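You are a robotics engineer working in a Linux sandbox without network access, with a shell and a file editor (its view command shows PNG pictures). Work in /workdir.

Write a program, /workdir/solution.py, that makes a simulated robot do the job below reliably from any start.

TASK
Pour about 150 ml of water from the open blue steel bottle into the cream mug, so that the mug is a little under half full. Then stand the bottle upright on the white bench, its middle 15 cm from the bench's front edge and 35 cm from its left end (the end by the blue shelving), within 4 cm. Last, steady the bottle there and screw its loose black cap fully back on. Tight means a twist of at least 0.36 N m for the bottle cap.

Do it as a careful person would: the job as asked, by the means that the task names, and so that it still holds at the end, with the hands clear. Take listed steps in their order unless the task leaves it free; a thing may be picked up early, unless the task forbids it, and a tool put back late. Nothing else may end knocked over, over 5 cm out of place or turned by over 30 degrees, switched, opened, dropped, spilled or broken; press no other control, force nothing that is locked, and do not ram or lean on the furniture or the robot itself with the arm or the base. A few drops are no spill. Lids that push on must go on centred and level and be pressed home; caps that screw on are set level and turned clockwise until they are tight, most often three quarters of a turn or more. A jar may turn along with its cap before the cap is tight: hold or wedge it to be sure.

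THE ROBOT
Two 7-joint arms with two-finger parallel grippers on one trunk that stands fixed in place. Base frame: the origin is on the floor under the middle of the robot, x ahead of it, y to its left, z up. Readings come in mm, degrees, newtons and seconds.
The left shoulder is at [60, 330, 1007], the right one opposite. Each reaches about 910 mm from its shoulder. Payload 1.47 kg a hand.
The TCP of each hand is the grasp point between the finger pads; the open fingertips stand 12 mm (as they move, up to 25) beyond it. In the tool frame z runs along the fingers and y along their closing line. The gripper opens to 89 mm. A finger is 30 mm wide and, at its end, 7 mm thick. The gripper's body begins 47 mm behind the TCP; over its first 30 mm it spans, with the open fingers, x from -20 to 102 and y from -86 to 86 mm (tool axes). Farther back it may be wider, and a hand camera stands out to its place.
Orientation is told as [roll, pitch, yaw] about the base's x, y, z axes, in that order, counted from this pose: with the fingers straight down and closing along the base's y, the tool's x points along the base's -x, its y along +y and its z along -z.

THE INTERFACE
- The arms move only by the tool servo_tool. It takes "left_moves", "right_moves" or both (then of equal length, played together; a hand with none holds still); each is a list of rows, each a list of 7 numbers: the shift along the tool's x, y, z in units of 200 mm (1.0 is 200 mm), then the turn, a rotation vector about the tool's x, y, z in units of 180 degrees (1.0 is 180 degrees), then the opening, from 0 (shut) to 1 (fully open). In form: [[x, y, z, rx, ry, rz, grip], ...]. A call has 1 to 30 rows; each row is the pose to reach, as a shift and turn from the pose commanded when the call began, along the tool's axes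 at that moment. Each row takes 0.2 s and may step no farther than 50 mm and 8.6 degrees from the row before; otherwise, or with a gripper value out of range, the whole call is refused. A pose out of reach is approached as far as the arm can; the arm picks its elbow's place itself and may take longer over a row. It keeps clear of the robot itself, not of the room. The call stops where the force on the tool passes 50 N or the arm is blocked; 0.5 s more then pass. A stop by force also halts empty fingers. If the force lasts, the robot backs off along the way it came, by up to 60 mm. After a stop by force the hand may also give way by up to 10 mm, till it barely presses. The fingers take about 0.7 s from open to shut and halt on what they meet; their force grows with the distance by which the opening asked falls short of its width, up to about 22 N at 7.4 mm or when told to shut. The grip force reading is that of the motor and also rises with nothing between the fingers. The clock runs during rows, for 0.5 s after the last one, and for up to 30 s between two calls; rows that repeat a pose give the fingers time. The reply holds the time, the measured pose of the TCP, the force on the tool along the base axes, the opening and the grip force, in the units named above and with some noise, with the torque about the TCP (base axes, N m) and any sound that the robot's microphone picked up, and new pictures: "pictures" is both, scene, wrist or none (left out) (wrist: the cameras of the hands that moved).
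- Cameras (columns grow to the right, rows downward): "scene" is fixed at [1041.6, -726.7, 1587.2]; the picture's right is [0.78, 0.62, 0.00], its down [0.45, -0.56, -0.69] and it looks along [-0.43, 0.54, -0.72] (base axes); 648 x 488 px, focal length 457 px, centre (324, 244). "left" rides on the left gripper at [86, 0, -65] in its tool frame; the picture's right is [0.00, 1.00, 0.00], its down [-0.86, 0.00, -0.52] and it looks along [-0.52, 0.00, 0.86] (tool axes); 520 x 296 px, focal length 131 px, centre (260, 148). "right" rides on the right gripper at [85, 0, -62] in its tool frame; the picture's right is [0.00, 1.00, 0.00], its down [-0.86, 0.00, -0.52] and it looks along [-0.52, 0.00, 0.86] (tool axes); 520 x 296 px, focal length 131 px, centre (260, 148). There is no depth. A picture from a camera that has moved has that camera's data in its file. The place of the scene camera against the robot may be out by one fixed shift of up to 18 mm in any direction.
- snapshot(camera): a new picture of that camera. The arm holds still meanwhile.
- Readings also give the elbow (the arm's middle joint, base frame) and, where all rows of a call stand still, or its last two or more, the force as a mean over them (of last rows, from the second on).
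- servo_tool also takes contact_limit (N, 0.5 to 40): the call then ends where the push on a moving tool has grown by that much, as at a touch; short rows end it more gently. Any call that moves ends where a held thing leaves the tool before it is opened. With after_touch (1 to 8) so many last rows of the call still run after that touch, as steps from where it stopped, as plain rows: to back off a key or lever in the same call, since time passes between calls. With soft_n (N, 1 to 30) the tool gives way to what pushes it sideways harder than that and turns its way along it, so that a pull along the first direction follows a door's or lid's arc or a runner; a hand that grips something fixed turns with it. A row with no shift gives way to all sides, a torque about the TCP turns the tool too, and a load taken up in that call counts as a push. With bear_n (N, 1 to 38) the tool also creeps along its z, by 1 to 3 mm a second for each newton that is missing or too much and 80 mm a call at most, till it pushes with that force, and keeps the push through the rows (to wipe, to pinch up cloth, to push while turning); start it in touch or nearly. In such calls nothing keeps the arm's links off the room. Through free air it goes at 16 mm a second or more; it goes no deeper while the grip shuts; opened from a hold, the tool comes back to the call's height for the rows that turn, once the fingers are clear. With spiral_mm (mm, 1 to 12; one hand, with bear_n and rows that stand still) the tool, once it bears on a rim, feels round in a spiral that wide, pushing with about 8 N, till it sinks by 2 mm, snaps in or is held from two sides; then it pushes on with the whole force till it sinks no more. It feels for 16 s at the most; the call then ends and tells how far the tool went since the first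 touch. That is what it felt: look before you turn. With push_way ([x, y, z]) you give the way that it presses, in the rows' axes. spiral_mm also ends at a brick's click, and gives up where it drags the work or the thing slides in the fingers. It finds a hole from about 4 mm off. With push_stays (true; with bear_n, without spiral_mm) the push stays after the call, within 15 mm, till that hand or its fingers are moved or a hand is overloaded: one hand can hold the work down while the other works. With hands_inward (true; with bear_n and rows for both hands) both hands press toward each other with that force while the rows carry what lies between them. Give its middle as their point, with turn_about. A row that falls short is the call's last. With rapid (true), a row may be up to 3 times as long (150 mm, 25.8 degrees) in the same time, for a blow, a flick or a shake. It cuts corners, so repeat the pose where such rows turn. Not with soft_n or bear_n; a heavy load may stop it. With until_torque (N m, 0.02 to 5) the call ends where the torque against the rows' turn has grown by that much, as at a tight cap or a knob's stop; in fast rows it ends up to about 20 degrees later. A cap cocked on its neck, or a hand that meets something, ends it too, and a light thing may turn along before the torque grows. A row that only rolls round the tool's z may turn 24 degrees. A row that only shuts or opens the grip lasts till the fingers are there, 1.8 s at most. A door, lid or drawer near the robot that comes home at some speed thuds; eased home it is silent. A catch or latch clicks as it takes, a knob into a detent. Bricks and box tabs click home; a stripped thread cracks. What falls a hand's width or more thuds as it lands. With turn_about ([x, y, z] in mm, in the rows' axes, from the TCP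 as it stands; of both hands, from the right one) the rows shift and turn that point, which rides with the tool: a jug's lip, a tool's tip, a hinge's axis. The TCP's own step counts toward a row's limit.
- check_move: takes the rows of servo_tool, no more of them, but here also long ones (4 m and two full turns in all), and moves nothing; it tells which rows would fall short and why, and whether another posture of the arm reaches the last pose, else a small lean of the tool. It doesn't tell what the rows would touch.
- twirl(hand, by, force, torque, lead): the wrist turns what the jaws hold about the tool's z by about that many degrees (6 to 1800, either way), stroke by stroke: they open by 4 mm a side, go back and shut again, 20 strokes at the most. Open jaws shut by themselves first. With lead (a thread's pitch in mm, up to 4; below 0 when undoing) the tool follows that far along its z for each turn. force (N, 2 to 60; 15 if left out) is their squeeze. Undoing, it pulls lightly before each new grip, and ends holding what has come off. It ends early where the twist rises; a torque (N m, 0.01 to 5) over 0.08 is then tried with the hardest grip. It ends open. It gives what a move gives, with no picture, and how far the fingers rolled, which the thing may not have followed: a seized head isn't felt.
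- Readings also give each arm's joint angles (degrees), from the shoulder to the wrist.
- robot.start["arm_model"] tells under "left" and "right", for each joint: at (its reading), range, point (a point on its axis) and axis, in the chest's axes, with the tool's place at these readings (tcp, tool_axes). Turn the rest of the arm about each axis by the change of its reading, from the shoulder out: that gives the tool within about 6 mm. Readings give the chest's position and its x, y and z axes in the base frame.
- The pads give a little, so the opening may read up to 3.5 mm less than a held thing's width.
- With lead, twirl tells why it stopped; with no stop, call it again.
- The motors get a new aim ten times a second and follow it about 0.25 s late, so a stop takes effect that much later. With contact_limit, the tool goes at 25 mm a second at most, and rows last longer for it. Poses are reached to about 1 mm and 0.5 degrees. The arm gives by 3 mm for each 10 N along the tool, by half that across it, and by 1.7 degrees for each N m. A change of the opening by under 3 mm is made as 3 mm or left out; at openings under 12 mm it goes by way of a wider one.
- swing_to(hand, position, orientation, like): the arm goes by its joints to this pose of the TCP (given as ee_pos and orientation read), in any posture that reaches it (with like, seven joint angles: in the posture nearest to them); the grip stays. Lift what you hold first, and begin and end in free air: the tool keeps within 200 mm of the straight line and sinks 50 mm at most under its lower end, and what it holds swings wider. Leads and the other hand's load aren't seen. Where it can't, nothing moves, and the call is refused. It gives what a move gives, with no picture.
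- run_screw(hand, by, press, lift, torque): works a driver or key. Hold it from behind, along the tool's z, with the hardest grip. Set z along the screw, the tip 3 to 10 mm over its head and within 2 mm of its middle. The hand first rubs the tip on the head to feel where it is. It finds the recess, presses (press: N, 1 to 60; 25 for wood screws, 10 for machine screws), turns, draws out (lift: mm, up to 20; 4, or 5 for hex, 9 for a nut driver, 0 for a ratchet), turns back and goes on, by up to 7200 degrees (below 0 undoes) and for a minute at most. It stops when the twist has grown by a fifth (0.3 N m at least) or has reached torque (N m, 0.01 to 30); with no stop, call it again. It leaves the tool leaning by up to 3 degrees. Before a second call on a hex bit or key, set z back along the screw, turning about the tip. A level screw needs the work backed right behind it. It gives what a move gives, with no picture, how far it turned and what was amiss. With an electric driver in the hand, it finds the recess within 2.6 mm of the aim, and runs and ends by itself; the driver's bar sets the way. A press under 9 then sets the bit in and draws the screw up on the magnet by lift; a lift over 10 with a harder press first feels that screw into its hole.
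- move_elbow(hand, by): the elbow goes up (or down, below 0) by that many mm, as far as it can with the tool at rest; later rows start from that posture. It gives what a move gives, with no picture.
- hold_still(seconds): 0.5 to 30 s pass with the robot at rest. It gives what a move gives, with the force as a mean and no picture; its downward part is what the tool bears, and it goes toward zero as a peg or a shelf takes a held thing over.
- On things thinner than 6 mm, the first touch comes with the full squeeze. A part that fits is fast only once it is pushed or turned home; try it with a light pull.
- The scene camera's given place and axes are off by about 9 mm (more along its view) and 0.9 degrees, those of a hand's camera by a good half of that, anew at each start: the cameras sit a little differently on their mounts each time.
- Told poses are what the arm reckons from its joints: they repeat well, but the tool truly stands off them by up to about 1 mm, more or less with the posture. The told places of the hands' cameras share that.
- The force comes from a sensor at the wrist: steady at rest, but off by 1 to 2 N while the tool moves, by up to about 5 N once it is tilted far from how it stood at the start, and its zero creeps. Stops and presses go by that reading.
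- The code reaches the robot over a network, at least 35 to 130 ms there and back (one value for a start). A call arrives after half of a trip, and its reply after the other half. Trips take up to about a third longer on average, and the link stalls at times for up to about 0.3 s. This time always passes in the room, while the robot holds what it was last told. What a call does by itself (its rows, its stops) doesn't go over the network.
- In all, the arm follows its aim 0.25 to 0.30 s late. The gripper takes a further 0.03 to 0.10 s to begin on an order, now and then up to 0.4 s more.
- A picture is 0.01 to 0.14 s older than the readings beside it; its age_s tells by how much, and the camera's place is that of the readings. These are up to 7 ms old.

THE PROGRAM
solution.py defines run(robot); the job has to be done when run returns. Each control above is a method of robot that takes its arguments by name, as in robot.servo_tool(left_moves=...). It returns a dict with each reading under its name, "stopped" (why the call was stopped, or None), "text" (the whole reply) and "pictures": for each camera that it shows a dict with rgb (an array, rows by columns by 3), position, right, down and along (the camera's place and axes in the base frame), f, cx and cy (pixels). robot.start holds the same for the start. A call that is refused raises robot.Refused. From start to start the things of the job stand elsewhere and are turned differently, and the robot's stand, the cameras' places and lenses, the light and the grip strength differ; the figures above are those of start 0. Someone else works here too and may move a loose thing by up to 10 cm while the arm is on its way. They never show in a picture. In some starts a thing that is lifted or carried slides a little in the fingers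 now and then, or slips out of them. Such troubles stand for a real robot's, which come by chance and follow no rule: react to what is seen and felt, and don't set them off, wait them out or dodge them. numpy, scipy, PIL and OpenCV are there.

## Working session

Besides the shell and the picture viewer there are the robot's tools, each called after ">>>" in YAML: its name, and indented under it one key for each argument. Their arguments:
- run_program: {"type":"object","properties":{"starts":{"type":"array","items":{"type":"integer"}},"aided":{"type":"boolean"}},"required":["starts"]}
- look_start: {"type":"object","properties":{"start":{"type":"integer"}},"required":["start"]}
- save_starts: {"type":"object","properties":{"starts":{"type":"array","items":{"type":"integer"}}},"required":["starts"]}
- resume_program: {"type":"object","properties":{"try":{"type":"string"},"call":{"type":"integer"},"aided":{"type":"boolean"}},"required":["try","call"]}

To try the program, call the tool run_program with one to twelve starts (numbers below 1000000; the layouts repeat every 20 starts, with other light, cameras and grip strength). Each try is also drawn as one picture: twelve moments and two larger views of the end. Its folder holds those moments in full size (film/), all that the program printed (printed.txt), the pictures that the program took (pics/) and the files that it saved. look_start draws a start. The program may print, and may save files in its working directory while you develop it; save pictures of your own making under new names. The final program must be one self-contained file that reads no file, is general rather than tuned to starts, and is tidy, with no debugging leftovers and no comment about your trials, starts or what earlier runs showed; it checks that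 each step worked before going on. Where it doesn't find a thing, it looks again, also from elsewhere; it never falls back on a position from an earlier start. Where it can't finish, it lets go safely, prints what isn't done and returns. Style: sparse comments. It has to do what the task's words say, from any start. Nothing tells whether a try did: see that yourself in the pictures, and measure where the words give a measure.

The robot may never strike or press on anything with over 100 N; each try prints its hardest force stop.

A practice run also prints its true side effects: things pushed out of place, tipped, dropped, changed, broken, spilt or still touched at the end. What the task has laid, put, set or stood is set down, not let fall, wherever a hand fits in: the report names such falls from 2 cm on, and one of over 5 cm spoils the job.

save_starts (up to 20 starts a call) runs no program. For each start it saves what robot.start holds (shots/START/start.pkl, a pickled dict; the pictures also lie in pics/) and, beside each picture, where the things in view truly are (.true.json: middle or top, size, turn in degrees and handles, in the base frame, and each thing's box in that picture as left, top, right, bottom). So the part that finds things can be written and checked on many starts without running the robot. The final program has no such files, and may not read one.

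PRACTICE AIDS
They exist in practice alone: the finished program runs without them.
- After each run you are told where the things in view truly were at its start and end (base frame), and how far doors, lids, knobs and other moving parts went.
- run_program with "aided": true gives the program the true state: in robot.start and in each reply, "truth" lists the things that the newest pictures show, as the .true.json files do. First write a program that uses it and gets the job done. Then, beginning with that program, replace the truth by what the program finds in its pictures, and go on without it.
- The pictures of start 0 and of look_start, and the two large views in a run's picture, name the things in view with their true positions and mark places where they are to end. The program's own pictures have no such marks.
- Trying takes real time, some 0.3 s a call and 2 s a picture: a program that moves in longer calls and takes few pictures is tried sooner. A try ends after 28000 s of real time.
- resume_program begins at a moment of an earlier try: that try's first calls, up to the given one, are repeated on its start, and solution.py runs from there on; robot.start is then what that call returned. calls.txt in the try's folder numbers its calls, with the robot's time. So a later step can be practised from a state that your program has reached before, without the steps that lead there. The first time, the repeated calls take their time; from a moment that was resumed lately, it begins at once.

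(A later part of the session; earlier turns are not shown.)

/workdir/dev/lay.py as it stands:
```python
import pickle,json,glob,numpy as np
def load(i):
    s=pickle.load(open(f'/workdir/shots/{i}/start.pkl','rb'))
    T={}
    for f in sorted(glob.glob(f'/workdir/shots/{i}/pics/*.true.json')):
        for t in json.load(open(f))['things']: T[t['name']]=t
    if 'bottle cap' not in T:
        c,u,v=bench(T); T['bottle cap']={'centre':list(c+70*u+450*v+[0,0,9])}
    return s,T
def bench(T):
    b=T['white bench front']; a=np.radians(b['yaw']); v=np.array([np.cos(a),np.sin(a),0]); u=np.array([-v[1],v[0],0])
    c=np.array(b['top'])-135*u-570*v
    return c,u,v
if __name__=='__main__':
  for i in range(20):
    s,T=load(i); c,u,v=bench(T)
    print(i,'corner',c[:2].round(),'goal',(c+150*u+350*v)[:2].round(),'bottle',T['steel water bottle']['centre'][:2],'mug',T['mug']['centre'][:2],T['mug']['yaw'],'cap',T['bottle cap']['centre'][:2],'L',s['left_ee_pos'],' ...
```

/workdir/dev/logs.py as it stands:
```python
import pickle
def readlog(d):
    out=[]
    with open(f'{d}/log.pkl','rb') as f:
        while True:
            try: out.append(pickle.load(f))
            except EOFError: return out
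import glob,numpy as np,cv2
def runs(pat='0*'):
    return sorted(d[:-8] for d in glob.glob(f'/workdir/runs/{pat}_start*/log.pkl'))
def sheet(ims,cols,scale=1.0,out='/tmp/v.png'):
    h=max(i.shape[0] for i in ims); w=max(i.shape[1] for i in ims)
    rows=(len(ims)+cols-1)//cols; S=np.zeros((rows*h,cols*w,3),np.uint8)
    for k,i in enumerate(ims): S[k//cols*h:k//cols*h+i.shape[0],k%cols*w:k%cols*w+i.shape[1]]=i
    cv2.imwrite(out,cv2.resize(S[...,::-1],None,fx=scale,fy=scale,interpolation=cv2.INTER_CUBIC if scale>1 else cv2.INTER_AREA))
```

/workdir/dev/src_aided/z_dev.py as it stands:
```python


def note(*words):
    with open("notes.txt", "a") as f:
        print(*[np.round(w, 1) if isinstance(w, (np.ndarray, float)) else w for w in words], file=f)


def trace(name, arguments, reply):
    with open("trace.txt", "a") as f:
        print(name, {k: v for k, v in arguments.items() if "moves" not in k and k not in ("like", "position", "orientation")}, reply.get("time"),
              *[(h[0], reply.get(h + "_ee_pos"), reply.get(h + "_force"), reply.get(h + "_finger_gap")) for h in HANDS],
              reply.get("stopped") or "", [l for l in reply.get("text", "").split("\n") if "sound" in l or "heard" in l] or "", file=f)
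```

```bash
cd /workdir; sed -n 331,620p src/f_job.py; cat src/z_dev.py src/y_faults.py
```

```text
    def feels(arm, radius):
        return abs(arm.gap - 2 * radius + 1.5) < 4

    def take_bottle(self):
        self.empty_hands()
        if apart(self.places.get("cap", np.zeros(3)), self.spot) < 60:
            self.put_cap_down(self.take_cap(to_screw=False))
        place = self.free_place("bottle", self.spot)

        def plan_of(ways):
            routes = ways.to_bottle(POUR_HOLD)
            return ways.to_stand(routes if self.filled else ways.to_mug(routes, POUR_HOLD), POUR_HOLD, place).choice()

        arm, plan = self.choose_arm(plan_of)
        note("take", arm.hand, plan.cost, plan["grasp"], plan["posture"])
        tare = self.grip_bottle(arm, plan, POUR_HOLD)
        arm.holds, self.hold = "bottle", POUR_HOLD
        del self.places["bottle"]
        loads = []
        for step in (12, 8, 8):
            arm.move(arm.p + step * UP, mm=10)
            loads.append(arm.weigh())
        self.weight = np.mean(loads) - tare
        note("weight", self.weight, loads, tare)
        self.check_hold(arm)
        if np.ptp(loads) > 0.8 or self.weight < 0.7 * Water.EMPTY_N:
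            raise Setback("the bottle slid in the fingers")
        return arm

    def check_hold(self, arm):
        """See how the bottle sits in the fingers; returns the view past it."""
        view = self.sight.look(arm.hand)
        fit = held_bottle(view)
        note("   held", fit.grip_foot, fit.lean, round(100 * fit.score), round(100 * fit.support), fit.found, arm.gap)
        if fit.found:
            self.hold = Hold(fit.grip_foot)
        if not (fit.found and self.feels(arm, BOTTLE_R)):
            raise Setback("the bottle is not where the fingers took it")
        if np.linalg.norm(self.hold.foot - POUR_HOLD.foot) > 15 or fit.lean > 7:
            raise Setback("the bottle slid in the fingers")
        return view.behind(SHAPES["bottle"].balls(fit.foot, fit.frame))

    def carry_bottle(self, arm, plan, name, careful=True):
        """Along a planned carry, with a look at the hold and at the other things after each stretch."""
        arm.move(*plan.pose(name + " lift"), mm=20, deg=4)
        rows = arm.line(*plan.pose(name), 20, 4)
        count = math.ceil(len(rows) / 12) if careful else 1
        for i in range(count):
            arm.move(*rows[(i + 1) * len(rows) // count - 1], mm=20, deg=4)
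            if careful:
                self.check_hold(arm)
                self.sight.watch()

    def fill_mug(self, arm):
        ways = self.ways(arm)
        place = self.free_place("bottle", self.spot)
        plan = ways.to_stand(ways.to_mug(arm.routes(), self.hold), self.hold, place).choice()
        note("to mug", plan.cost, plan["side"], plan["yaw"], plan.pose("beside")[0])
        self.carry_bottle(arm, plan, "beside")
        pour = Pour(arm, plan, self.weight)
        pour.aim(self.hold, self.places["mug"])
        arm.move(*pour.pose(0), mm=20, deg=4)

        def locate():
            self.sight.follow("mug", self.check_hold(arm), 14)
            return self.hold, self.places["mug"]

        try:
            pour.measure_out(POUR_ML - self.poured, locate)
            self.filled = True
        finally:
            with contextlib.suppress(Setback):
                pour.tip_to(0)
            self.poured += pour.water.poured
            self.weight -= pour.water.poured * Water.N_PER_ML
            self.filled |= self.poured > POUR_ML - 15
            note("poured", self.poured, "fill", pour.water.mean(pour.water.fill), "rate", pour.water.mean(pour.water.rate), self.link.last["time"])
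        if pour.tilt > 5:
            raise Setback("the bottle did not come back upright")
        self.check_hold(arm)

    def stand_bottle(self, arm, place, careful=True):
        plan = self.ways(arm).to_stand(arm.routes(), self.hold, place).choice()
        note("to stand", plan.cost, plan["stand"], plan.pose("over")[0])
        self.carry_bottle(arm, plan, "over", careful)
        arm.ease(*self.hold.upright(place + 20 * UP, plan["stand"]))
        self.set_bottle_down(arm)

    def set_bottle_down(self, arm):
        """Straight down till the bench bears it; one that has slipped down already stays where it is."""
        start, foot = arm.p, arm.p + arm.R @ self.hold.foot
        if self.feels(arm, BOTTLE_R) and not arm.touch(start - max(foot[2] - BENCH_Z + 15, 15) * UP, 3):
            arm.move(start)
            raise Setback("the bottle did not meet the bench")
        note("down", arm.p + arm.R @ self.hold.foot, arm.link.last["time"])
        self.places["bottle"] = at_height(foot, BENCH_Z)
        self.let_go(arm)
        view = self.sight.look(arm.hand)
        arm.move(at_height(arm.p, HOVER_Z))
        self.sight.follow("bottle", view, 25)

    def put_bottle_down(self, arm):
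        """At the nearest free place, or right where it is if it can't be carried."""
        foot = arm.p + arm.R @ self.hold.foot
        if self.feels(arm, BOTTLE_R) and foot[2] > BENCH_Z + 10:
            with contextlib.suppress(Setback):
                self.stand_bottle(arm, self.free_place("bottle", foot), careful=False)
        if arm.holds:
            self.set_bottle_down(arm)

    # ---- the cap

    def take_cap(self, to_screw=True):
        if "cap" not in self.places:
            raise Setback("the cap was not found")

        def plan_of(ways):
            routes = ways.to_cap(self.places["cap"])
            if not to_screw:
                return routes.choice()
            plan = ways.to_neck(ways.aside(routes)).choice()
            plan.cost += self.ways(ways.other, alone=True).to_steady(plan).choice().cost
            return plan

        arm, plan = self.choose_arm(plan_of)
        note("cap", arm.hand, plan.cost, plan["posture"])
        arm.grip(CAP_OPENING)
        self.go(arm, plan)
        self.sight.watch()
        arm.move(*plan.pose("above"))
        for height, within in ((130, 20), (65, 12), (CAP_GRIP_Z, 5)):
            self.sight.follow("cap", self.sight.look(arm.hand), within)
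            arm.ease(self.places["cap"] + height * UP, plan.pose("cap")[1])
        arm.grip(0.0)
        if not self.feels(arm, CAP_R):
            raise Setback("the fingers missed the cap")
        arm.holds = "cap"
        del self.places["cap"]
        arm.move(arm.p + 30 * UP, mm=15)
        self.cap_foot = held_cap(self.sight.look(arm.hand), CAP_GRIP_Z * UP, (1.5, 0.3, 0.3))
        self.check_cap(arm)
        arm.move(*plan.pose("above"))
        if to_screw:
            arm.move(*plan.pose("aside"))
        self.check_cap(arm)
        return arm

    def check_cap(self, arm):
        if not self.feels(arm, CAP_R):
            arm.holds = None
            raise Setback("the cap has left the fingers")

    def put_cap_down(self, arm):
        place = self.free_place("cap", at_height(arm.p, BENCH_Z))
        self.park(self.other(arm))
        plan = self.ways(arm).to_cap(place).choice()
        self.go(arm, plan)
        arm.move(*plan.pose("above"))
        arm.ease(plan.pose("cap")[0] + 5 * UP)
        arm.touch(arm.p - 30 * UP, 3)
        self.places["cap"] = place
        self.withdraw(arm)

    def seat_cap(self, arm, plan, spiral):
        """Set the cap level on the neck, feeling for it if it lands on the rim; tells whether it went on."""
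        arm.move(*plan.pose("look"))
        self.check_cap(arm)
        view, R = self.sight.look(arm.hand), arm.R
        self.cap_foot = held_cap(view, self.cap_foot, (0.3, 0.3, 3))
        cap = np.c_[arm.p + (self.cap_foot + ring(11, -9, 8)) @ R.T, np.full(8, 16.0)]
        rim = find_neck(view.behind(cap), self.places["bottle"]) - R @ self.cap_foot
        for height in (15, 4, 4):
            arm.ease(rim + height * UP, R)
        for rows, feel in ((12, {}), (3, {"spiral_mm": spiral})):
            reply = arm.servo([(arm.p, arm.R)] * rows, bear_n=6, **feel)
            note("pressed", feel, (arm.p - rim) @ R, arm.reading("force"), reply["stopped"], arm.link.last["time"])
            if rim[2] - arm.p[2] > 6.5:
                return True
        arm.move(arm.p + 20 * UP, mm=10)
        return False

    def tighten_cap(self, arm):
        """Tight means the torque is reached after the cap has run down its thread."""
        rolled, top = 0.0, arm.p[2]
        for _ in range(3):
            reply = self.link.call("twirl", hand=arm.hand, by=720, force=20, torque=TWIST, lead=4)
            rolled += abs(reply["fingers rolled"])
            note("twirl", top - arm.p[2], reply["stopped"], reply["fingers rolled"], arm.gap, reply.get("sound"), arm.link.last["time"])
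            if reply["stopped"]:
                break
        arm.holds, arm.opening = None, arm.gap / FULL_GAP
        return "torque" in (reply["stopped"] or "") and rolled > 150

    def unscrew_cap(self, arm):
        self.link.call("twirl", hand=arm.hand, by=-540, force=20, lead=-4)
        arm.holds = "cap"
        arm.grip(0.0)

    def lift_cap(self, arm):
        """Up from the neck; a cap that the thread holds is left there."""
        if arm.touch(arm.p + 20 * UP, 12):
            self.let_go(arm)
        arm.move(at_height(arm.p, HOVER_Z), mm=15)

    def screw_cap(self, arm):
        steady, waiting = self.other(arm), (arm.p, arm.R)
        plan = self.ways(steady).to_steady(self.ways(arm, alone=True).to_neck(arm.routes()).choice()).choice()
        note("steady", plan.cost, plan["grasp"], plan["posture"])
        self.grip_bottle(steady, plan, STEADY_HOLD)
        if not self.standing:
            raise Moved("the bottle has moved")
        plan = self.ways(arm).to_neck(arm.routes()).choice()
        note("neck", plan.cost, plan["yaw"], plan.q)
        if not any(self.seat_cap(arm, plan, spiral) for spiral in (5, 6, 8)):
            raise Setback("the cap does not go onto the neck")
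        self.capped = self.tighten_cap(arm)
        if not self.capped:
            self.unscrew_cap(arm)
            raise Setback("the cap did not run down its thread")
        arm.move(arm.p + 30 * UP, mm=12)
        arm.move(*plan.pose("look"))
        arm.move(*waiting)
        self.let_go(steady)
        view = self.sight.look(steady.hand)
        self.withdraw(steady)
        self.sight.follow("bottle", view, 25)

    # ---- the whole

    def empty_hands(self):
        """Set down what is held, and bring both hands up clear of the bench."""
        for arm in sorted(self.arms, key=lambda arm: -arm.p[2]):
            if arm.holds == "bottle":
                self.put_bottle_down(arm)
            elif arm.holds == "cap" and arm.low:
                self.lift_cap(arm)
            self.withdraw(arm)
            if self.other(arm).low and not self.other(arm).holds:
                self.park(arm)
        if self.holding("cap"):
            self.put_cap_down(self.holding("cap"))

    def work(self):
        """Do what is left of the job, from whatever state it is in."""
        if not self.oriented:
            self.empty_hands()
            self.survey()
        for arm in self.arms:
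            if not arm.holds:
                self.withdraw(arm)
        if not (self.filled and self.standing):
            arm = self.holding("bottle") or self.take_bottle()
            if not self.filled:
                self.fill_mug(arm)
            place = self.free_place("bottle", self.spot)
            if apart(place, self.spot) > 25:
                raise Setback("the bottle's spot is taken")
            self.stand_bottle(arm, place)
        if self.standing and not self.capped:
            self.screw_cap(self.holding("cap") or self.take_cap())
        if not self.standing:
            raise Moved("the bottle is off its spot")

    def undone(self):
        steps = {f"pouring {POUR_ML:.0f} ml ({self.poured:.0f} ml are in the mug)": self.poured > POUR_ML - 25,
                 "standing the bottle on its spot": self.standing, "screwing the cap on": self.capped}
        return [step for step, done in steps.items() if not done]


def run(robot):
    job, setbacks = Job(robot), []
    while len(setbacks) < 12 and all(setbacks.count(words) < 4 for words in setbacks):
        try:
            job.work()
            break
        except Setback as setback:
            print(f"Setback: {setback}.")
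            setbacks.append(str(setback))
            note("SETBACK", setback, job.link.last["time"])
            job.oriented &= isinstance(setback, Moved)
    for _ in range(2):
        with contextlib.suppress(Setback):
            job.empty_hands()
    undone = job.undone()
    print("Not done: " + "; ".join(undone) + "." if undone else f"Done: about {job.poured:.0f} ml poured.")
    note("END", job)


# ---------------------------------------------------------------- development only
import pickle, sys
LOG = {"truth": {}}


def note(*words):
    if words[0] == "END":
        return peek(words[1])
    with open("pour.txt" if str(words[0]).startswith("POUR") else "notes.txt", "a") as f:
        print(*[np.round(w, 2) if isinstance(w, (np.ndarray, float)) else w for w in words], file=f)


def traced(call):
    def wrapper(self, name, **arguments):
        reply = call(self, name, **arguments)
        for t in reply.get("truth", []):
            LOG["truth"][t["name"]] = t
        with open("trace.txt", "a") as f:
            print(name, {k: v for k, v in arguments.items() if "moves" not in k and k not in ("like", "position", "orientation")}, reply.get("time"),
                  *[(h[0], reply.get(h + "_ee_pos"), reply.get(h + "_force"), reply.get(h + "_finger_gap")) for h in HANDS],
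                  reply.get("stopped") or "", [l for l in reply.get("text", "").split("\n") if "sound" in l or "heard" in l] or "", file=f)
        if name == "snapshot":
            sight = sys._getframe(1).f_locals.get("self")
            entry = dict(tag=sys._getframe(2).f_code.co_name, pictures=reply["pictures"], truth=reply.get("truth", []), known=dict(LOG["truth"]),
                         mounts={k: c.mount.copy() for k, c in sight.cameras.items()}, places=dict(sight.places),
                         state={k: v for k, v in self.last.items() if k not in ("pictures", "truth", "text")})
            with open("log.pkl", "ab") as f:
                pickle.dump(entry, f)
        return reply
    return wrapper


Link.call = traced(Link.call)


def peek(job):
    if not PEEK or "mug" not in job.places:
        return
    mug = job.places["mug"]
    def plan_of(ways):
        routes = ways.arm.routes().branch(yaw=range(0, 360, 30))
        R = tool_axes(routes["yaw"], 90)
        p = mug + 225 * UP + 115 * R[..., 0] - R @ (86, 0, -65)
        routes.mark("peek", p, R)
        routes = routes.enter(at_height(p, HOVER_Z), R, ways.room(), OPEN_HAND)
        return routes.move("peek", *routes.pose("peek"), ways.room(), OPEN_HAND, 4).choice()
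    with contextlib.suppress(Setback):
        arm, plan = job.choose_arm(plan_of)
        job.go(arm, plan)
        arm.move(*plan.pose("peek"))
        job.sight.look(arm.hand)
        arm.move(*plan.pose("entry"))


PEEK = True


def extra_looks(measure_out):
    def wrapper(self, wanted, locate):
        sight = sys._getframe(1).f_locals["self"].sight

        def before():
            sight.look(self.arm.hand)

        def after():
            sight.look(self.arm.hand)
        self.tip_to(25)
        before()
        plain = self.weigh_at

        def weigh_at(tilts):
            for tilt in tilts:
                plain([tilt])
                if self.tilt < 65:
                    before()
        self.weigh_at = weigh_at
        measure_out(self, wanted, locate)
        rest = self.tilt + 1
        for tilt in (rest, rest - 10, rest - 20, 40, 25):
            self.tip_to(tilt)
            after()
    return wrapper


Pour.measure_out = extra_looks(Pour.measure_out)


# ---------------------------------------------------------------- fault injection (development only)
import os
FAULTS = ["bottle", "mug", "mug blind", "cap", "seat", "twirl", "off spot", "hold", "calls", "calls", "bottle late", "calls"]


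def pick_fault(robot):
    seed = int(np.asarray(robot.start["pictures"]["scene"]["rgb"]).sum())
    for k in range(len(FAULTS)):
        try:
            os.mkdir(f"/tmp/fault_{BATCH}_{k}")
            return FAULTS[k], np.random.default_rng(seed)
        except FileExistsError:
            pass
        except OSError:
            break
    return FAULTS[seed % len(FAULTS)], np.random.default_rng(seed)


def once(cls, name, before=None, after=None, skip=0, times=1):
    original, count = getattr(cls, name), [0]

    def wrapper(self, *a, **k):
        count[0] += 1
        active = skip < count[0] <= skip + times
        if active and before:
            before(self, *a)
        out = original(self, *a, **k)
        return after(self, out) if active and after else out
    setattr(cls, name, wrapper)


plain_run = run


def run(robot):
    fault, rng = pick_fault(robot)
    print("FAULT", fault)
    note("FAULT", fault)

    def shift(name):
        def do(job, *a):
            for _ in range(200):
                p = job.places[name] + rng.uniform(55, 100) * heading(rng.uniform(0, 360))
                u, v = job.sight.bench.coords(p)
                if 50 < u < 200 and all(apart(p, q) > 125 for n, q in job.places.items() if n != name) and (name == "bottle" or apart(p, job.spot) > 135):
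                    break
            note("FAULT shifts", name, job.places[name], p)
            job.places[name] = p
        return do

    def fail(*a):
        raise Setback("injected")
    if fault == "bottle":
        once(Job, "take_bottle", shift("bottle"))
    if fault == "bottle late":
        once(Job, "take_cap", shift("mug"))
        def nudge(job, *a):
            job.places["bottle"] = job.places["bottle"] + 28 * heading(rng.uniform(0, 360))
        once(Job, "screw_cap", nudge)
    if fault.startswith("mug"):
        once(Job, "fill_mug", shift("mug"))
        if "blind" in fault:
            Sight.watch = lambda self: None
    if fault == "cap":
        once(Job, "take_cap", shift("cap"))
    if fault == "seat":
        plain, count = find_neck, [0]
        def off(view, foot):
            count[0] += 1
            return plain(view, foot) + (13 if count[0] <= 3 else 0) * heading(rng.uniform(0, 360))
        globals()["find_neck"] = off
    if fault == "twirl":
        once(Job, "tighten_cap", after=lambda job, out: False)
    if fault == "off spot":
        once(Job, "free_place", after=lambda job, out: out)
        plain_stand, count = Job.stand_bottle, [0]
        def stand(job, arm, place, careful=True):
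            count[0] += 1
            plain_stand(job, arm, place - (55 if count[0] == 1 else 0) * job.sight.bench.v, careful)
        Job.stand_bottle = stand
    if fault == "hold":
        once(Job, "check_hold", after=fail, skip=int(rng.integers(1, 6)))
        once(Job, "check_cap", after=fail, skip=int(rng.integers(0, 3)))
    if fault == "calls":
        first = int(rng.integers(8, 60))
        for at in (first, first + int(rng.integers(30, 70)), first + int(rng.integers(110, 150))):
            note("FAULT at", at)
            once(Arm, "follow", after=fail, skip=at)
    plain_run(robot)


BATCH = "a"
```

```bash
cd /workdir/dev; cat l3.py; cat ed.py; cat plan.py; cat tr.py; ls ../runs | tail -40 | tr '\n' ' '; grep -l "left the tool" ../runs/*/*/trace.txt ../runs/*/trace.txt 2>/dev/null
```

```text
from see import *
A=[]
for d in runs('022'):
    r=logged(d); r.views(('survey',)); b=true_bench(r)
    for tag in ('before','after'):
      V=r.views((tag,))[-5:] if tag=='after' else r.views((tag,))[:3]; out=[]; S=[]
      for v in V:
        f=held_bottle(v); w=v.behind(SHAPES['bottle'].balls(f.foot,f.frame)); g=find_thing(SHAPES['mug'],[w],b,v.e['places']['mug'])
        ml=water_in_mug(w,at_height(g.foot,760)); n=NOTES[-1]; out.append(np.nan if ml is None else ml); S.append('%d/%.1f/%.2f/%.1f'%(n[1],n[2][3]-n[2][1] if n[1] else 0,n[3],n[4]))
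      print(r.name[-4:],tag,np.round(out),*S)
      if tag=='after' and len(V)==5: A.append(out)
A=np.array(A); print(np.nanmean(A,0),np.nanstd(A-np.nanmean(A,1,keepdims=True),0))
def sub(path,*pairs):
    s=open('/workdir/src/'+path).read()
    for a,b in zip(pairs[::2],pairs[1::2]):
        assert s.count(a)==1,(s.count(a),a)
        s=s.replace(a,b)
    open('/workdir/src/'+path,'w').write(s)
import sys,time,types
from logs import *
NOTES=[]
def note(*a): NOTES.append(a)
for f in ('a_geom','b_plan','c_arm','d_water','e_see','f_job'): exec(open(f'/workdir/src/{f}.py').read())
np.set_printoptions(precision=1,suppress=True,linewidth=200)
def job_at(state,bench,places):
    j=Job(types.SimpleNamespace(start=dict(state),Refused=KeyError)); j.sight.bench=bench; j.sight.places=dict(places); return j
import sys,re
d,a,b=sys.argv[1],float(sys.argv[2]),float(sys.argv[3])
for l in open(f'/workdir/runs/{d}/trace.txt'):
    m=re.match(r"(\w+) (\{.*?\}) ([\d.]+|None) (.*)",l)
    if m and m[3]!='None' and a<=float(m[3])<=b and m[1]!='snapshot':
        print(m[1][:5],m[2].replace("'",""),m[3],re.sub(r"[',]|\.\d","",m[4])[:230])
015_start10 016_start0 017_start0 018_start0 019_start1001 019_start1002 019_start1003 019_start1004 019_start1005 019_start1006 019_start1007 019_start1008 019_start1009 019_start1010 019_start1011 019_start1016 021_start1001 021_start1004 021_start1012 021_start1013 021_start1014 021_start1015 021_start1017 021_start1018 021_start1019 021_start1020 021_start1021 021_start1024 022_start3000 022_start3001 022_start3002 022_start3003 022_start3004 022_start3005 022_start3006 022_start3007 022_start3008 022_start3009 022_start3011 022_start3016 ../runs/022_start3007/trace.txt
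../runs/022_start3008/trace.txt
```

```bash
cd /workdir/dev; python3 l3.py 2>&1 | cut -c1-170; for s in 3007 3008; do echo $s; grep -n -B4 -A1 "left the tool" ../runs/022_start$s/trace.txt | cut -c1-260; head -3 ../runs/022_start$s/printed.txt; done
```

```text
3000 before [nan nan nan] 0/0.0/0.07/4.0 0/0.0/0.06/4.1 0/0.0/0.08/4.3
3000 after [143. 141. 141. 143. 144.] 24/0.4/1.11/4.7 29/0.4/0.93/4.3 29/0.5/0.77/4.1 29/0.7/0.78/4.1 29/0.5/0.72/4.0
3001 before [nan nan nan] 0/0.0/0.06/4.3 3/0.3/0.10/4.8 0/0.0/0.05/3.5
3001 after [145. 143. 142. 142. 145.] 10/0.5/0.02/3.0 15/0.4/0.78/2.8 25/0.4/0.74/3.1 24/0.3/0.76/3.1 25/0.5/0.82/3.4
3002 before [ nan 307.  nan] 0/0.0/0.12/4.8 6/0.4/0.14/5.1 2/1.5/0.14/5.3
3002 after [161. 160. 160. 159. 160.] 25/0.5/1.42/5.5 26/0.3/1.07/5.2 29/0.8/0.93/5.3 29/0.4/0.83/4.9 29/0.4/0.72/4.9
3003 before [nan nan nan] 29/5.7/0.53/2.4 0/0.0/0.06/3.2 0/0.0/0.05/3.2
3003 after [157. 156. 155. 156. 156.] 23/0.4/1.17/4.1 27/0.5/0.98/3.5 29/0.4/0.82/3.3 29/0.4/0.72/3.3 29/0.2/0.73/3.3
3004 before [nan nan nan] 0/0.0/0.06/3.8 0/0.0/0.08/3.9 0/0.0/0.07/4.1
3004 after [157.] 20/0.8/1.07/4.7
3005 before [nan nan nan] 0/0.0/0.08/3.8 0/0.0/0.08/4.0 0/0.0/0.08/4.4
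3005 after [ nan 131. 131. 133. 135.] 17/20.4/0.60/4.5 20/1.1/1.09/4.4 28/1.2/0.88/4.0 28/1.0/0.83/3.9 26/0.9/0.73/3.9
3006 before [nan nan nan] 0/0.0/0.07/4.5 0/0.0/0.06/5.0 0/0.0/0.07/5.6
3006 after [163. 163. 163. 164. 165.] 23/0.2/1.49/5.7 29/0.5/1.21/5.6 29/0.6/1.00/5.1 29/0.5/0.92/5.1 29/0.3/0.84/4.4
3007 before [nan nan nan] 0/0.0/0.06/3.4 5/0.5/0.06/3.5 0/0.0/0.05/3.3
3007 after [129. 127. 124. 124. 125.] 28/0.5/1.20/3.3 28/0.7/1.07/3.3 29/0.8/0.87/3.5 29/0.9/0.84/3.6 29/0.8/0.72/3.2
3008 before [nan nan nan] 0/0.0/0.10/3.5 0/0.0/0.11/3.8 0/0.0/0.12/4.2
3008 after [148. 146. 146. 147. 149.] 23/0.7/1.09/4.7 28/0.7/0.89/4.3 29/1.4/0.76/4.0 29/1.2/0.65/3.8 29/0.7/0.59/3.6
3009 before [nan nan nan] 0/0.0/0.12/3.7 0/0.0/0.11/3.1 0/0.0/0.12/3.1
3009 after []
3011 before [nan nan nan] 0/0.0/0.12/4.0 0/0.0/0.15/4.9 0/0.0/0.12/5.1
3011 after [152. 150. 150. 151. 152.] 13/0.6/0.12/5.5 16/0.7/1.03/4.9 26/0.5/0.91/5.0 24/0.4/0.87/4.5 24/0.4/0.87/3.9
3016 before [nan nan nan] 0/0.0/0.06/3.6 2/0.0/0.05/2.8 2/0.1/0.08/2.8
3016 after [157. 156. 156. 156. 157.] 25/0.4/0.95/3.1 29/0.6/0.82/3.0 29/0.8/0.68/2.9 29/0.7/0.65/3.1 29/0.7/0.70/3.5
[150.59 147.32 146.84 147.49 148.73] [0.93 0.78 0.45 0.81 1.01]
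3007
360-servo_tool {'contact_limit': 6} 525.4 ('l', [611.9, 446.5, 786.8], [-0.6, -0.2, 0.4], 66.9) ('r', [360.4, -450.2, 1177.1], [0.5, 0.6, 0.0], 88.8)  
361-servo_tool {} 526.8 ('l', [611.8, 446.5, 786.8], [-0.5, 0.0, 0.3], 45.6) ('r', [360.5, -450.2, 1177.1], [0.6, 0.6, -0.1], 88.8)  
362-servo_tool {} 528.0 ('l', [612.2, 446.5, 817.6], [-0.6, 0.1, -0.1], 45.6) ('r', [360.5, -450.2, 1177.1], [0.6, 0.7, -0.1], 88.8)  
363-snapshot {'camera': 'left'} None ('l', None, None, None) ('r', None, None, None)  
364:servo_tool {} 530.5 ('l', [614.0, 447.4, 1024.5], [-0.4, -0.1, 0.0], 0.3) ('r', [360.5, -450.2, 1177.1], [0.6, 0.6, -0.1], 88.8) stopped in row 9 (left hand): the held thing left the tool; the commanded pose is now the measured one ['heard: thud']
365-servo_tool {'contact_limit': 12} 533.2 ('l', [613.8, 447.4, 1044.3], [-0.2, 0.1, -0.3], 0.0) ('r', [360.5, -450.2, 1177.1], [0.6, 0.6, -0.3], 88.8)  
FAULT seat
Setback: the bottle slid in the fingers.
Setback: the cap does not go onto the neck.
3008
240-servo_tool {} 289.6 ('l', [520.0, 100.1, 787.0], [0.2, -0.4, -0.3], 45.6) ('r', [359.2, -450.4, 1177.0], [-0.7, 0.0, -0.3], 88.8)  
241-servo_tool {} 290.7 ('l', [519.6, 100.2, 816.8], [-0.1, -0.8, -0.5], 45.6) ('r', [359.2, -450.3, 1177.0], [-0.6, 0.1, -0.3], 88.8)  
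242-snapshot {'camera': 'left'} None ('l', None, None, None) ('r', None, None, None)  
243-servo_tool {} 293.4 ('l', [519.2, 99.7, 1025.2], [0.2, -0.6, -0.5], 45.6) ('r', [359.2, -450.4, 1177.0], [-0.7, 0.1, -0.5], 88.8)  
244:servo_tool {} 297.0 ('l', [501.5, 434.9, 1097.6], [0.2, -0.6, -0.3], 5.9) ('r', [359.2, -450.4, 1177.0], [-0.3, 0.1, -0.2], 88.8) stopped in row 16 (left hand): the held thing left the tool; the commanded pose is now the measured one ['heard: thud']
245-swing_to {'hand': 'left'} 298.8 ('l', [434.0, 397.7, 997.3], [0.0, -0.7, -0.2], 0.0) ('r', [359.1, -450.5, 1177.0], [-0.5, 0.1, -0.2], 88.8)  
FAULT hold
Setback: injected.
Setback: the left arm was stopped: stopped in row 16 (left hand): the held thing left the tool; the commanded pose is now the measured one.
```

```bash
cd /workdir/dev; cat fake.py | head -90; cat fk.sh; cat logs.py; cat see.py; ls ../shots | tr '\n' ' '
```

```text
"""kinematic stand-in for the robot, to test planning offline"""
import sys,time,os
sys.path.insert(0,'/workdir/dev')
from lay import *
os.makedirs('/tmp/fk%d'%os.getpid());os.chdir('/tmp/fk%d'%os.getpid())
exec(open('/workdir/solution.py').read())
np.set_printoptions(precision=1,suppress=True,linewidth=200)
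class Fake:
    class Refused(Exception): pass
    def __init__(s,i,T=None):
        st,T0=load(i); s.T=T or T0; s.start=dict(st); s.t=0
        for t in s.T.values(): t.setdefault('tilt',0); t.setdefault('foot_top_z',[760,0])
        s.T['bottle cap']['name']='bottle cap'
        s.start['truth']=list(s.T.values())
        s.k={h:Kinematics(st['arm_model'][h],np.array(st['chest position'])) for h in HANDS}
        s.q={h:np.array([st[h+'_joint angles']]) for h in HANDS}; s.gap={h:89 for h in HANDS}; s.held={}; s.V=340
    def pose(s,h):
        p,R,_,_=s.k[h].forward(s.q[h]); return p[0],R[0]
    def reply(s,**kw):
        o=dict(time=s.t,stopped=None,pictures={})
        for h in HANDS:
            p,R=s.pose(h)
            o.update({h+'_ee_pos':p,h+'_orientation':to_rpy(R),h+'_finger_gap':s.gap[h],h+'_joint angles':s.q[h][0],h+'_mean force':[0,0,0]})
            if h in s.held:
                n,c=s.held[h]; s.T[n]['centre']=list(p+R@c)
                if 'water' in n:
                    th=np.degrees(np.arccos(np.clip(R[2,0],-1,1)))
                    if th>20: s.V-=0.6*0.35*np.interp(s.V,Water.holds(th,Water.HEADS),Water.HEADS)**1.5
                    o[h+'_mean force']=[0,0,-1.6-s.V*.00981]
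        o['truth']=[dict(t) for t in s.T.values()]; o.update(kw); return o
    def servo_tool(s,left_moves=None,right_moves=None,**kw):
        h='left' if left_moves else 'right'; rows=np.array(left_moves or right_moves); p0,R0=s.pose(h)
        d=np.diff(np.vstack([np.zeros(7),rows]),axis=0)
        assert np.linalg.norm(d[:,:3],axis=1).max()<=0.25 and len(rows)<=30
        Rs=rotvec(np.vstack([np.zeros(3),rows[:,3:6]])*np.pi); assert np.degrees(np.linalg.norm(logrot(Rs[1:]@Rs[:-1].swapaxes(1,2)),axis=1)).max()<8.6
        if 'contact_limit' in kw: rows=rows[:int(len(rows)*.57)]
        if 'bear_n' in kw: rows[:,2]+=15/200
        for r in rows:
            q,m=s.k[h].solve(s.q[h],(p0+R0@r[:3]*200)[None],(R0@rotvec(r[3:6]*np.pi))[None],4); s.q[h]=np.clip(q,s.k[h].low,s.k[h].high); s.t+=.2
        s.t+=.5; g=rows[-1,6]*89; p,R=s.pose(h)
        if g>50: s.held.pop(h,None)
        for n,w in(('bottle cap',45.6),('steel water bottle',74.5)):
            c=R.T@(np.array(s.T[n]['centre'])-p)
            if g<w and np.linalg.norm(c)<30 and h not in s.held: s.held[h]=(n,c)
        s.gap[h]=(45.6 if 'cap' in s.held[h][0] else 74.5) if h in s.held else g
        return s.reply(stopped='touch' if 'contact_limit' in kw else None)
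    def swing_to(s,hand,position,orientation,like): s.q[hand]=np.array([like]); s.t+=2; return s.reply()
    def hold_still(s,seconds): s.t+=seconds; return s.reply()
    def snapshot(s,camera): return s.reply()
    def twirl(s,hand,**kw): s.held.pop(hand,None); s.gap[hand]=68; return s.reply()
if __name__=='__main__':
  for i in map(int,sys.argv[1:]):
    print('=====',i); t=time.time(); f=Fake(i)
    try: run(f)
    except Exception as e:
        import traceback; traceback.print_exc()
    print('V',f.V,'real',time.time()-t)
(OMP_NUM_THREADS=1 python3 -u fake.py $(seq 0 9) > /tmp/f0.txt 2>&1 &  OMP_NUM_THREADS=1 python3 -u fake.py $(seq 10 19) > /tmp/f1.txt 2>&1; wait); rm -rf /tmp/fk[0-9]*; cat /tmp/f0.txt /tmp/f1.txt | grep -v "in hand\|weight\|poured\|down\|twirl\|pressed\|^end\|survey\|^now\|^to spot\|tour .* 5\|^V" | cut -c1-150
import pickle
def readlog(d):
    out=[]
    with open(f'{d}/log.pkl','rb') as f:
        while True:
            try: out.append(pickle.load(f))
            except EOFError: return out
import glob,numpy as np,cv2
def runs(pat='0*'):
    return sorted(d[:-8] for d in glob.glob(f'/workdir/runs/{pat}_start*/log.pkl'))
def sheet(ims,cols,scale=1.0,out='/tmp/v.png'):
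    h=max(i.shape[0] for i in ims); w=max(i.shape[1] for i in ims)
    rows=(len(ims)+cols-1)//cols; S=np.zeros((rows*h,cols*w,3),np.uint8)
    for k,i in enumerate(ims): S[k//cols*h:k//cols*h+i.shape[0],k%cols*w:k%cols*w+i.shape[1]]=i
    cv2.imwrite(out,cv2.resize(S[...,::-1],None,fx=scale,fy=scale,interpolation=cv2.INTER_CUBIC if scale>1 else cv2.INTER_AREA))
import sys,time,os
from logs import *
import lay
def note(*a): NOTES.append(a)
NOTES=[]
for f in ('a_geom','b_plan','e_see'): exec(open(f'/workdir/src/{f}.py').read())
np.set_printoptions(precision=2,suppress=True,linewidth=200)
NAMES={"bottle": "steel water bottle", "mug": "mug", "cap": "bottle cap"}
class Run:
    def __init__(s,d):
        s.d=d; s.L=readlog(d); st=s.L[0]['state']; s.name=d.split('/')[-1]
        s.kin={h:Kinematics(st['arm_model'][h],np.array(st['chest position'],float)) for h in HANDS}
        s.cams={h:Camera(1 if h=='scene' else 0.84) for h in HANDS+('scene',)}
    def tool(s,e,h): return np.array(e['state'][h+'_ee_pos']),from_rpy(e['state'][h+'_orientation'])
    def balls(s,e):
        out=[]
        for h in HANDS:
            p,R,links=s.kin[h].links(np.array(e['state'][h+'_joint angles'],float)[None])
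            out+=[links[0],carried(hand_balls(e['state'][h+'_finger_gap']),*s.tool(e,h))]
        return np.vstack(out)
    def views(s,tags,hand=None):
        out=[]
        for e in s.L:
            if e['tag'] in tags:
                for h,p in e['pictures'].items():
                    if h==hand or (hand is None and h!='scene'):
                        v=View(p,s.cams[h],s.balls(e),None if h=='scene' else s.tool(e,h)); v.e=e; v.hand=h; out.append(v)
        return out
    def load(s,which=0):
        M=pickle.load(open('/tmp/mounts2.pkl','rb'))
        for h in HANDS:
            if (s.d,h) in M: s.cams[h].mount=M[s.d,h][which]
        return s
def good(pat='01[124]'): return [d for d in runs(pat) if '336' not in d]
def true_foot(e,n):
    t=e['known'][NAMES[n]]; c=np.array(t['centre'],float)
    if n=='mug': c=c-19*heading(t['yaw'])
    return at_height(c,760)
def true_bench(r):
    c,u,v=lay.bench(r.L[11]['known']); return Bench(c,float(bearing(u)))
def tuned(d):
    r=Run(d).load(1); F=pickle.load(open('/tmp/fing.pkl','rb'))
    for h in HANDS:
        e=[e for e in r.L if e['tag']=='tour' and h in e['pictures']][0]; p,R=r.tool(e,h); pic=e['pictures'][h]
        r.cams[h].mount[:3]-=np.array([pic['right'],pic['down'],pic['along']])@R@(F[d,h]-(0.67,0,-2.03))
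    return r
def draw(v,sh,f,reach=2,sc=2,im=None):
    im=cv2.resize(((v.raw/255.)**0.7*255).astype(np.uint8),None,fx=sc,fy=sc,interpolation=cv2.INTER_CUBIC) if im is None else im
    P,N,L=sh.outline((v.eye-f.foot)@f.frame,14); k=L>0.02; P,N=P[k]@f.frame.T+f.foot,N[k]@f.frame.T
    o,c,mm,vis=edges(v,sh.name,P,N,reach)
    for a,b,cc,s in zip(v.project(P)[0],v.project(P+o[:,None]*N)[0],c,vis):
        if np.abs(a).max()>2000: continue
        cv2.circle(im,tuple(((a+.5)*sc-.5).round().astype(int).tolist()),1,(255,0,0) if s else (120,120,120),-1)
        if s and cc>0.3: cv2.circle(im,tuple(((b+.5)*sc-.5).round().astype(int).tolist()),1,(0,255,0),-1)
    return im
def tuned(d):
    r=Run(d); M=pickle.load(open('/tmp/mounts3.pkl','rb'))
    for h in HANDS: r.cams[h].mount=M[d,h,'tour']
    return r
def logged(d):
    """views with the mounts the run had (for tour pictures: the first calibrated ones)"""
    r=Run(d); m=[e['mounts'] for e in r.L if np.any(e['mounts']['left']!=0)]
    if m:
        for h in HANDS: r.cams[h].mount=m[0][h].copy()
    return r
def gray3(x): return np.repeat((np.clip(x,0,1)*255).astype(np.uint8)[...,None],3,2)
0 1 10 11 12 13 14 15 16 17 18 19 2 2000 2001 2002 2003 2004 2005 2006 2007 2008 2009 2010 2011 2012 2013 2014 2015 2016 2017 2018 2019 3 4 5 6 7 8 9 
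```

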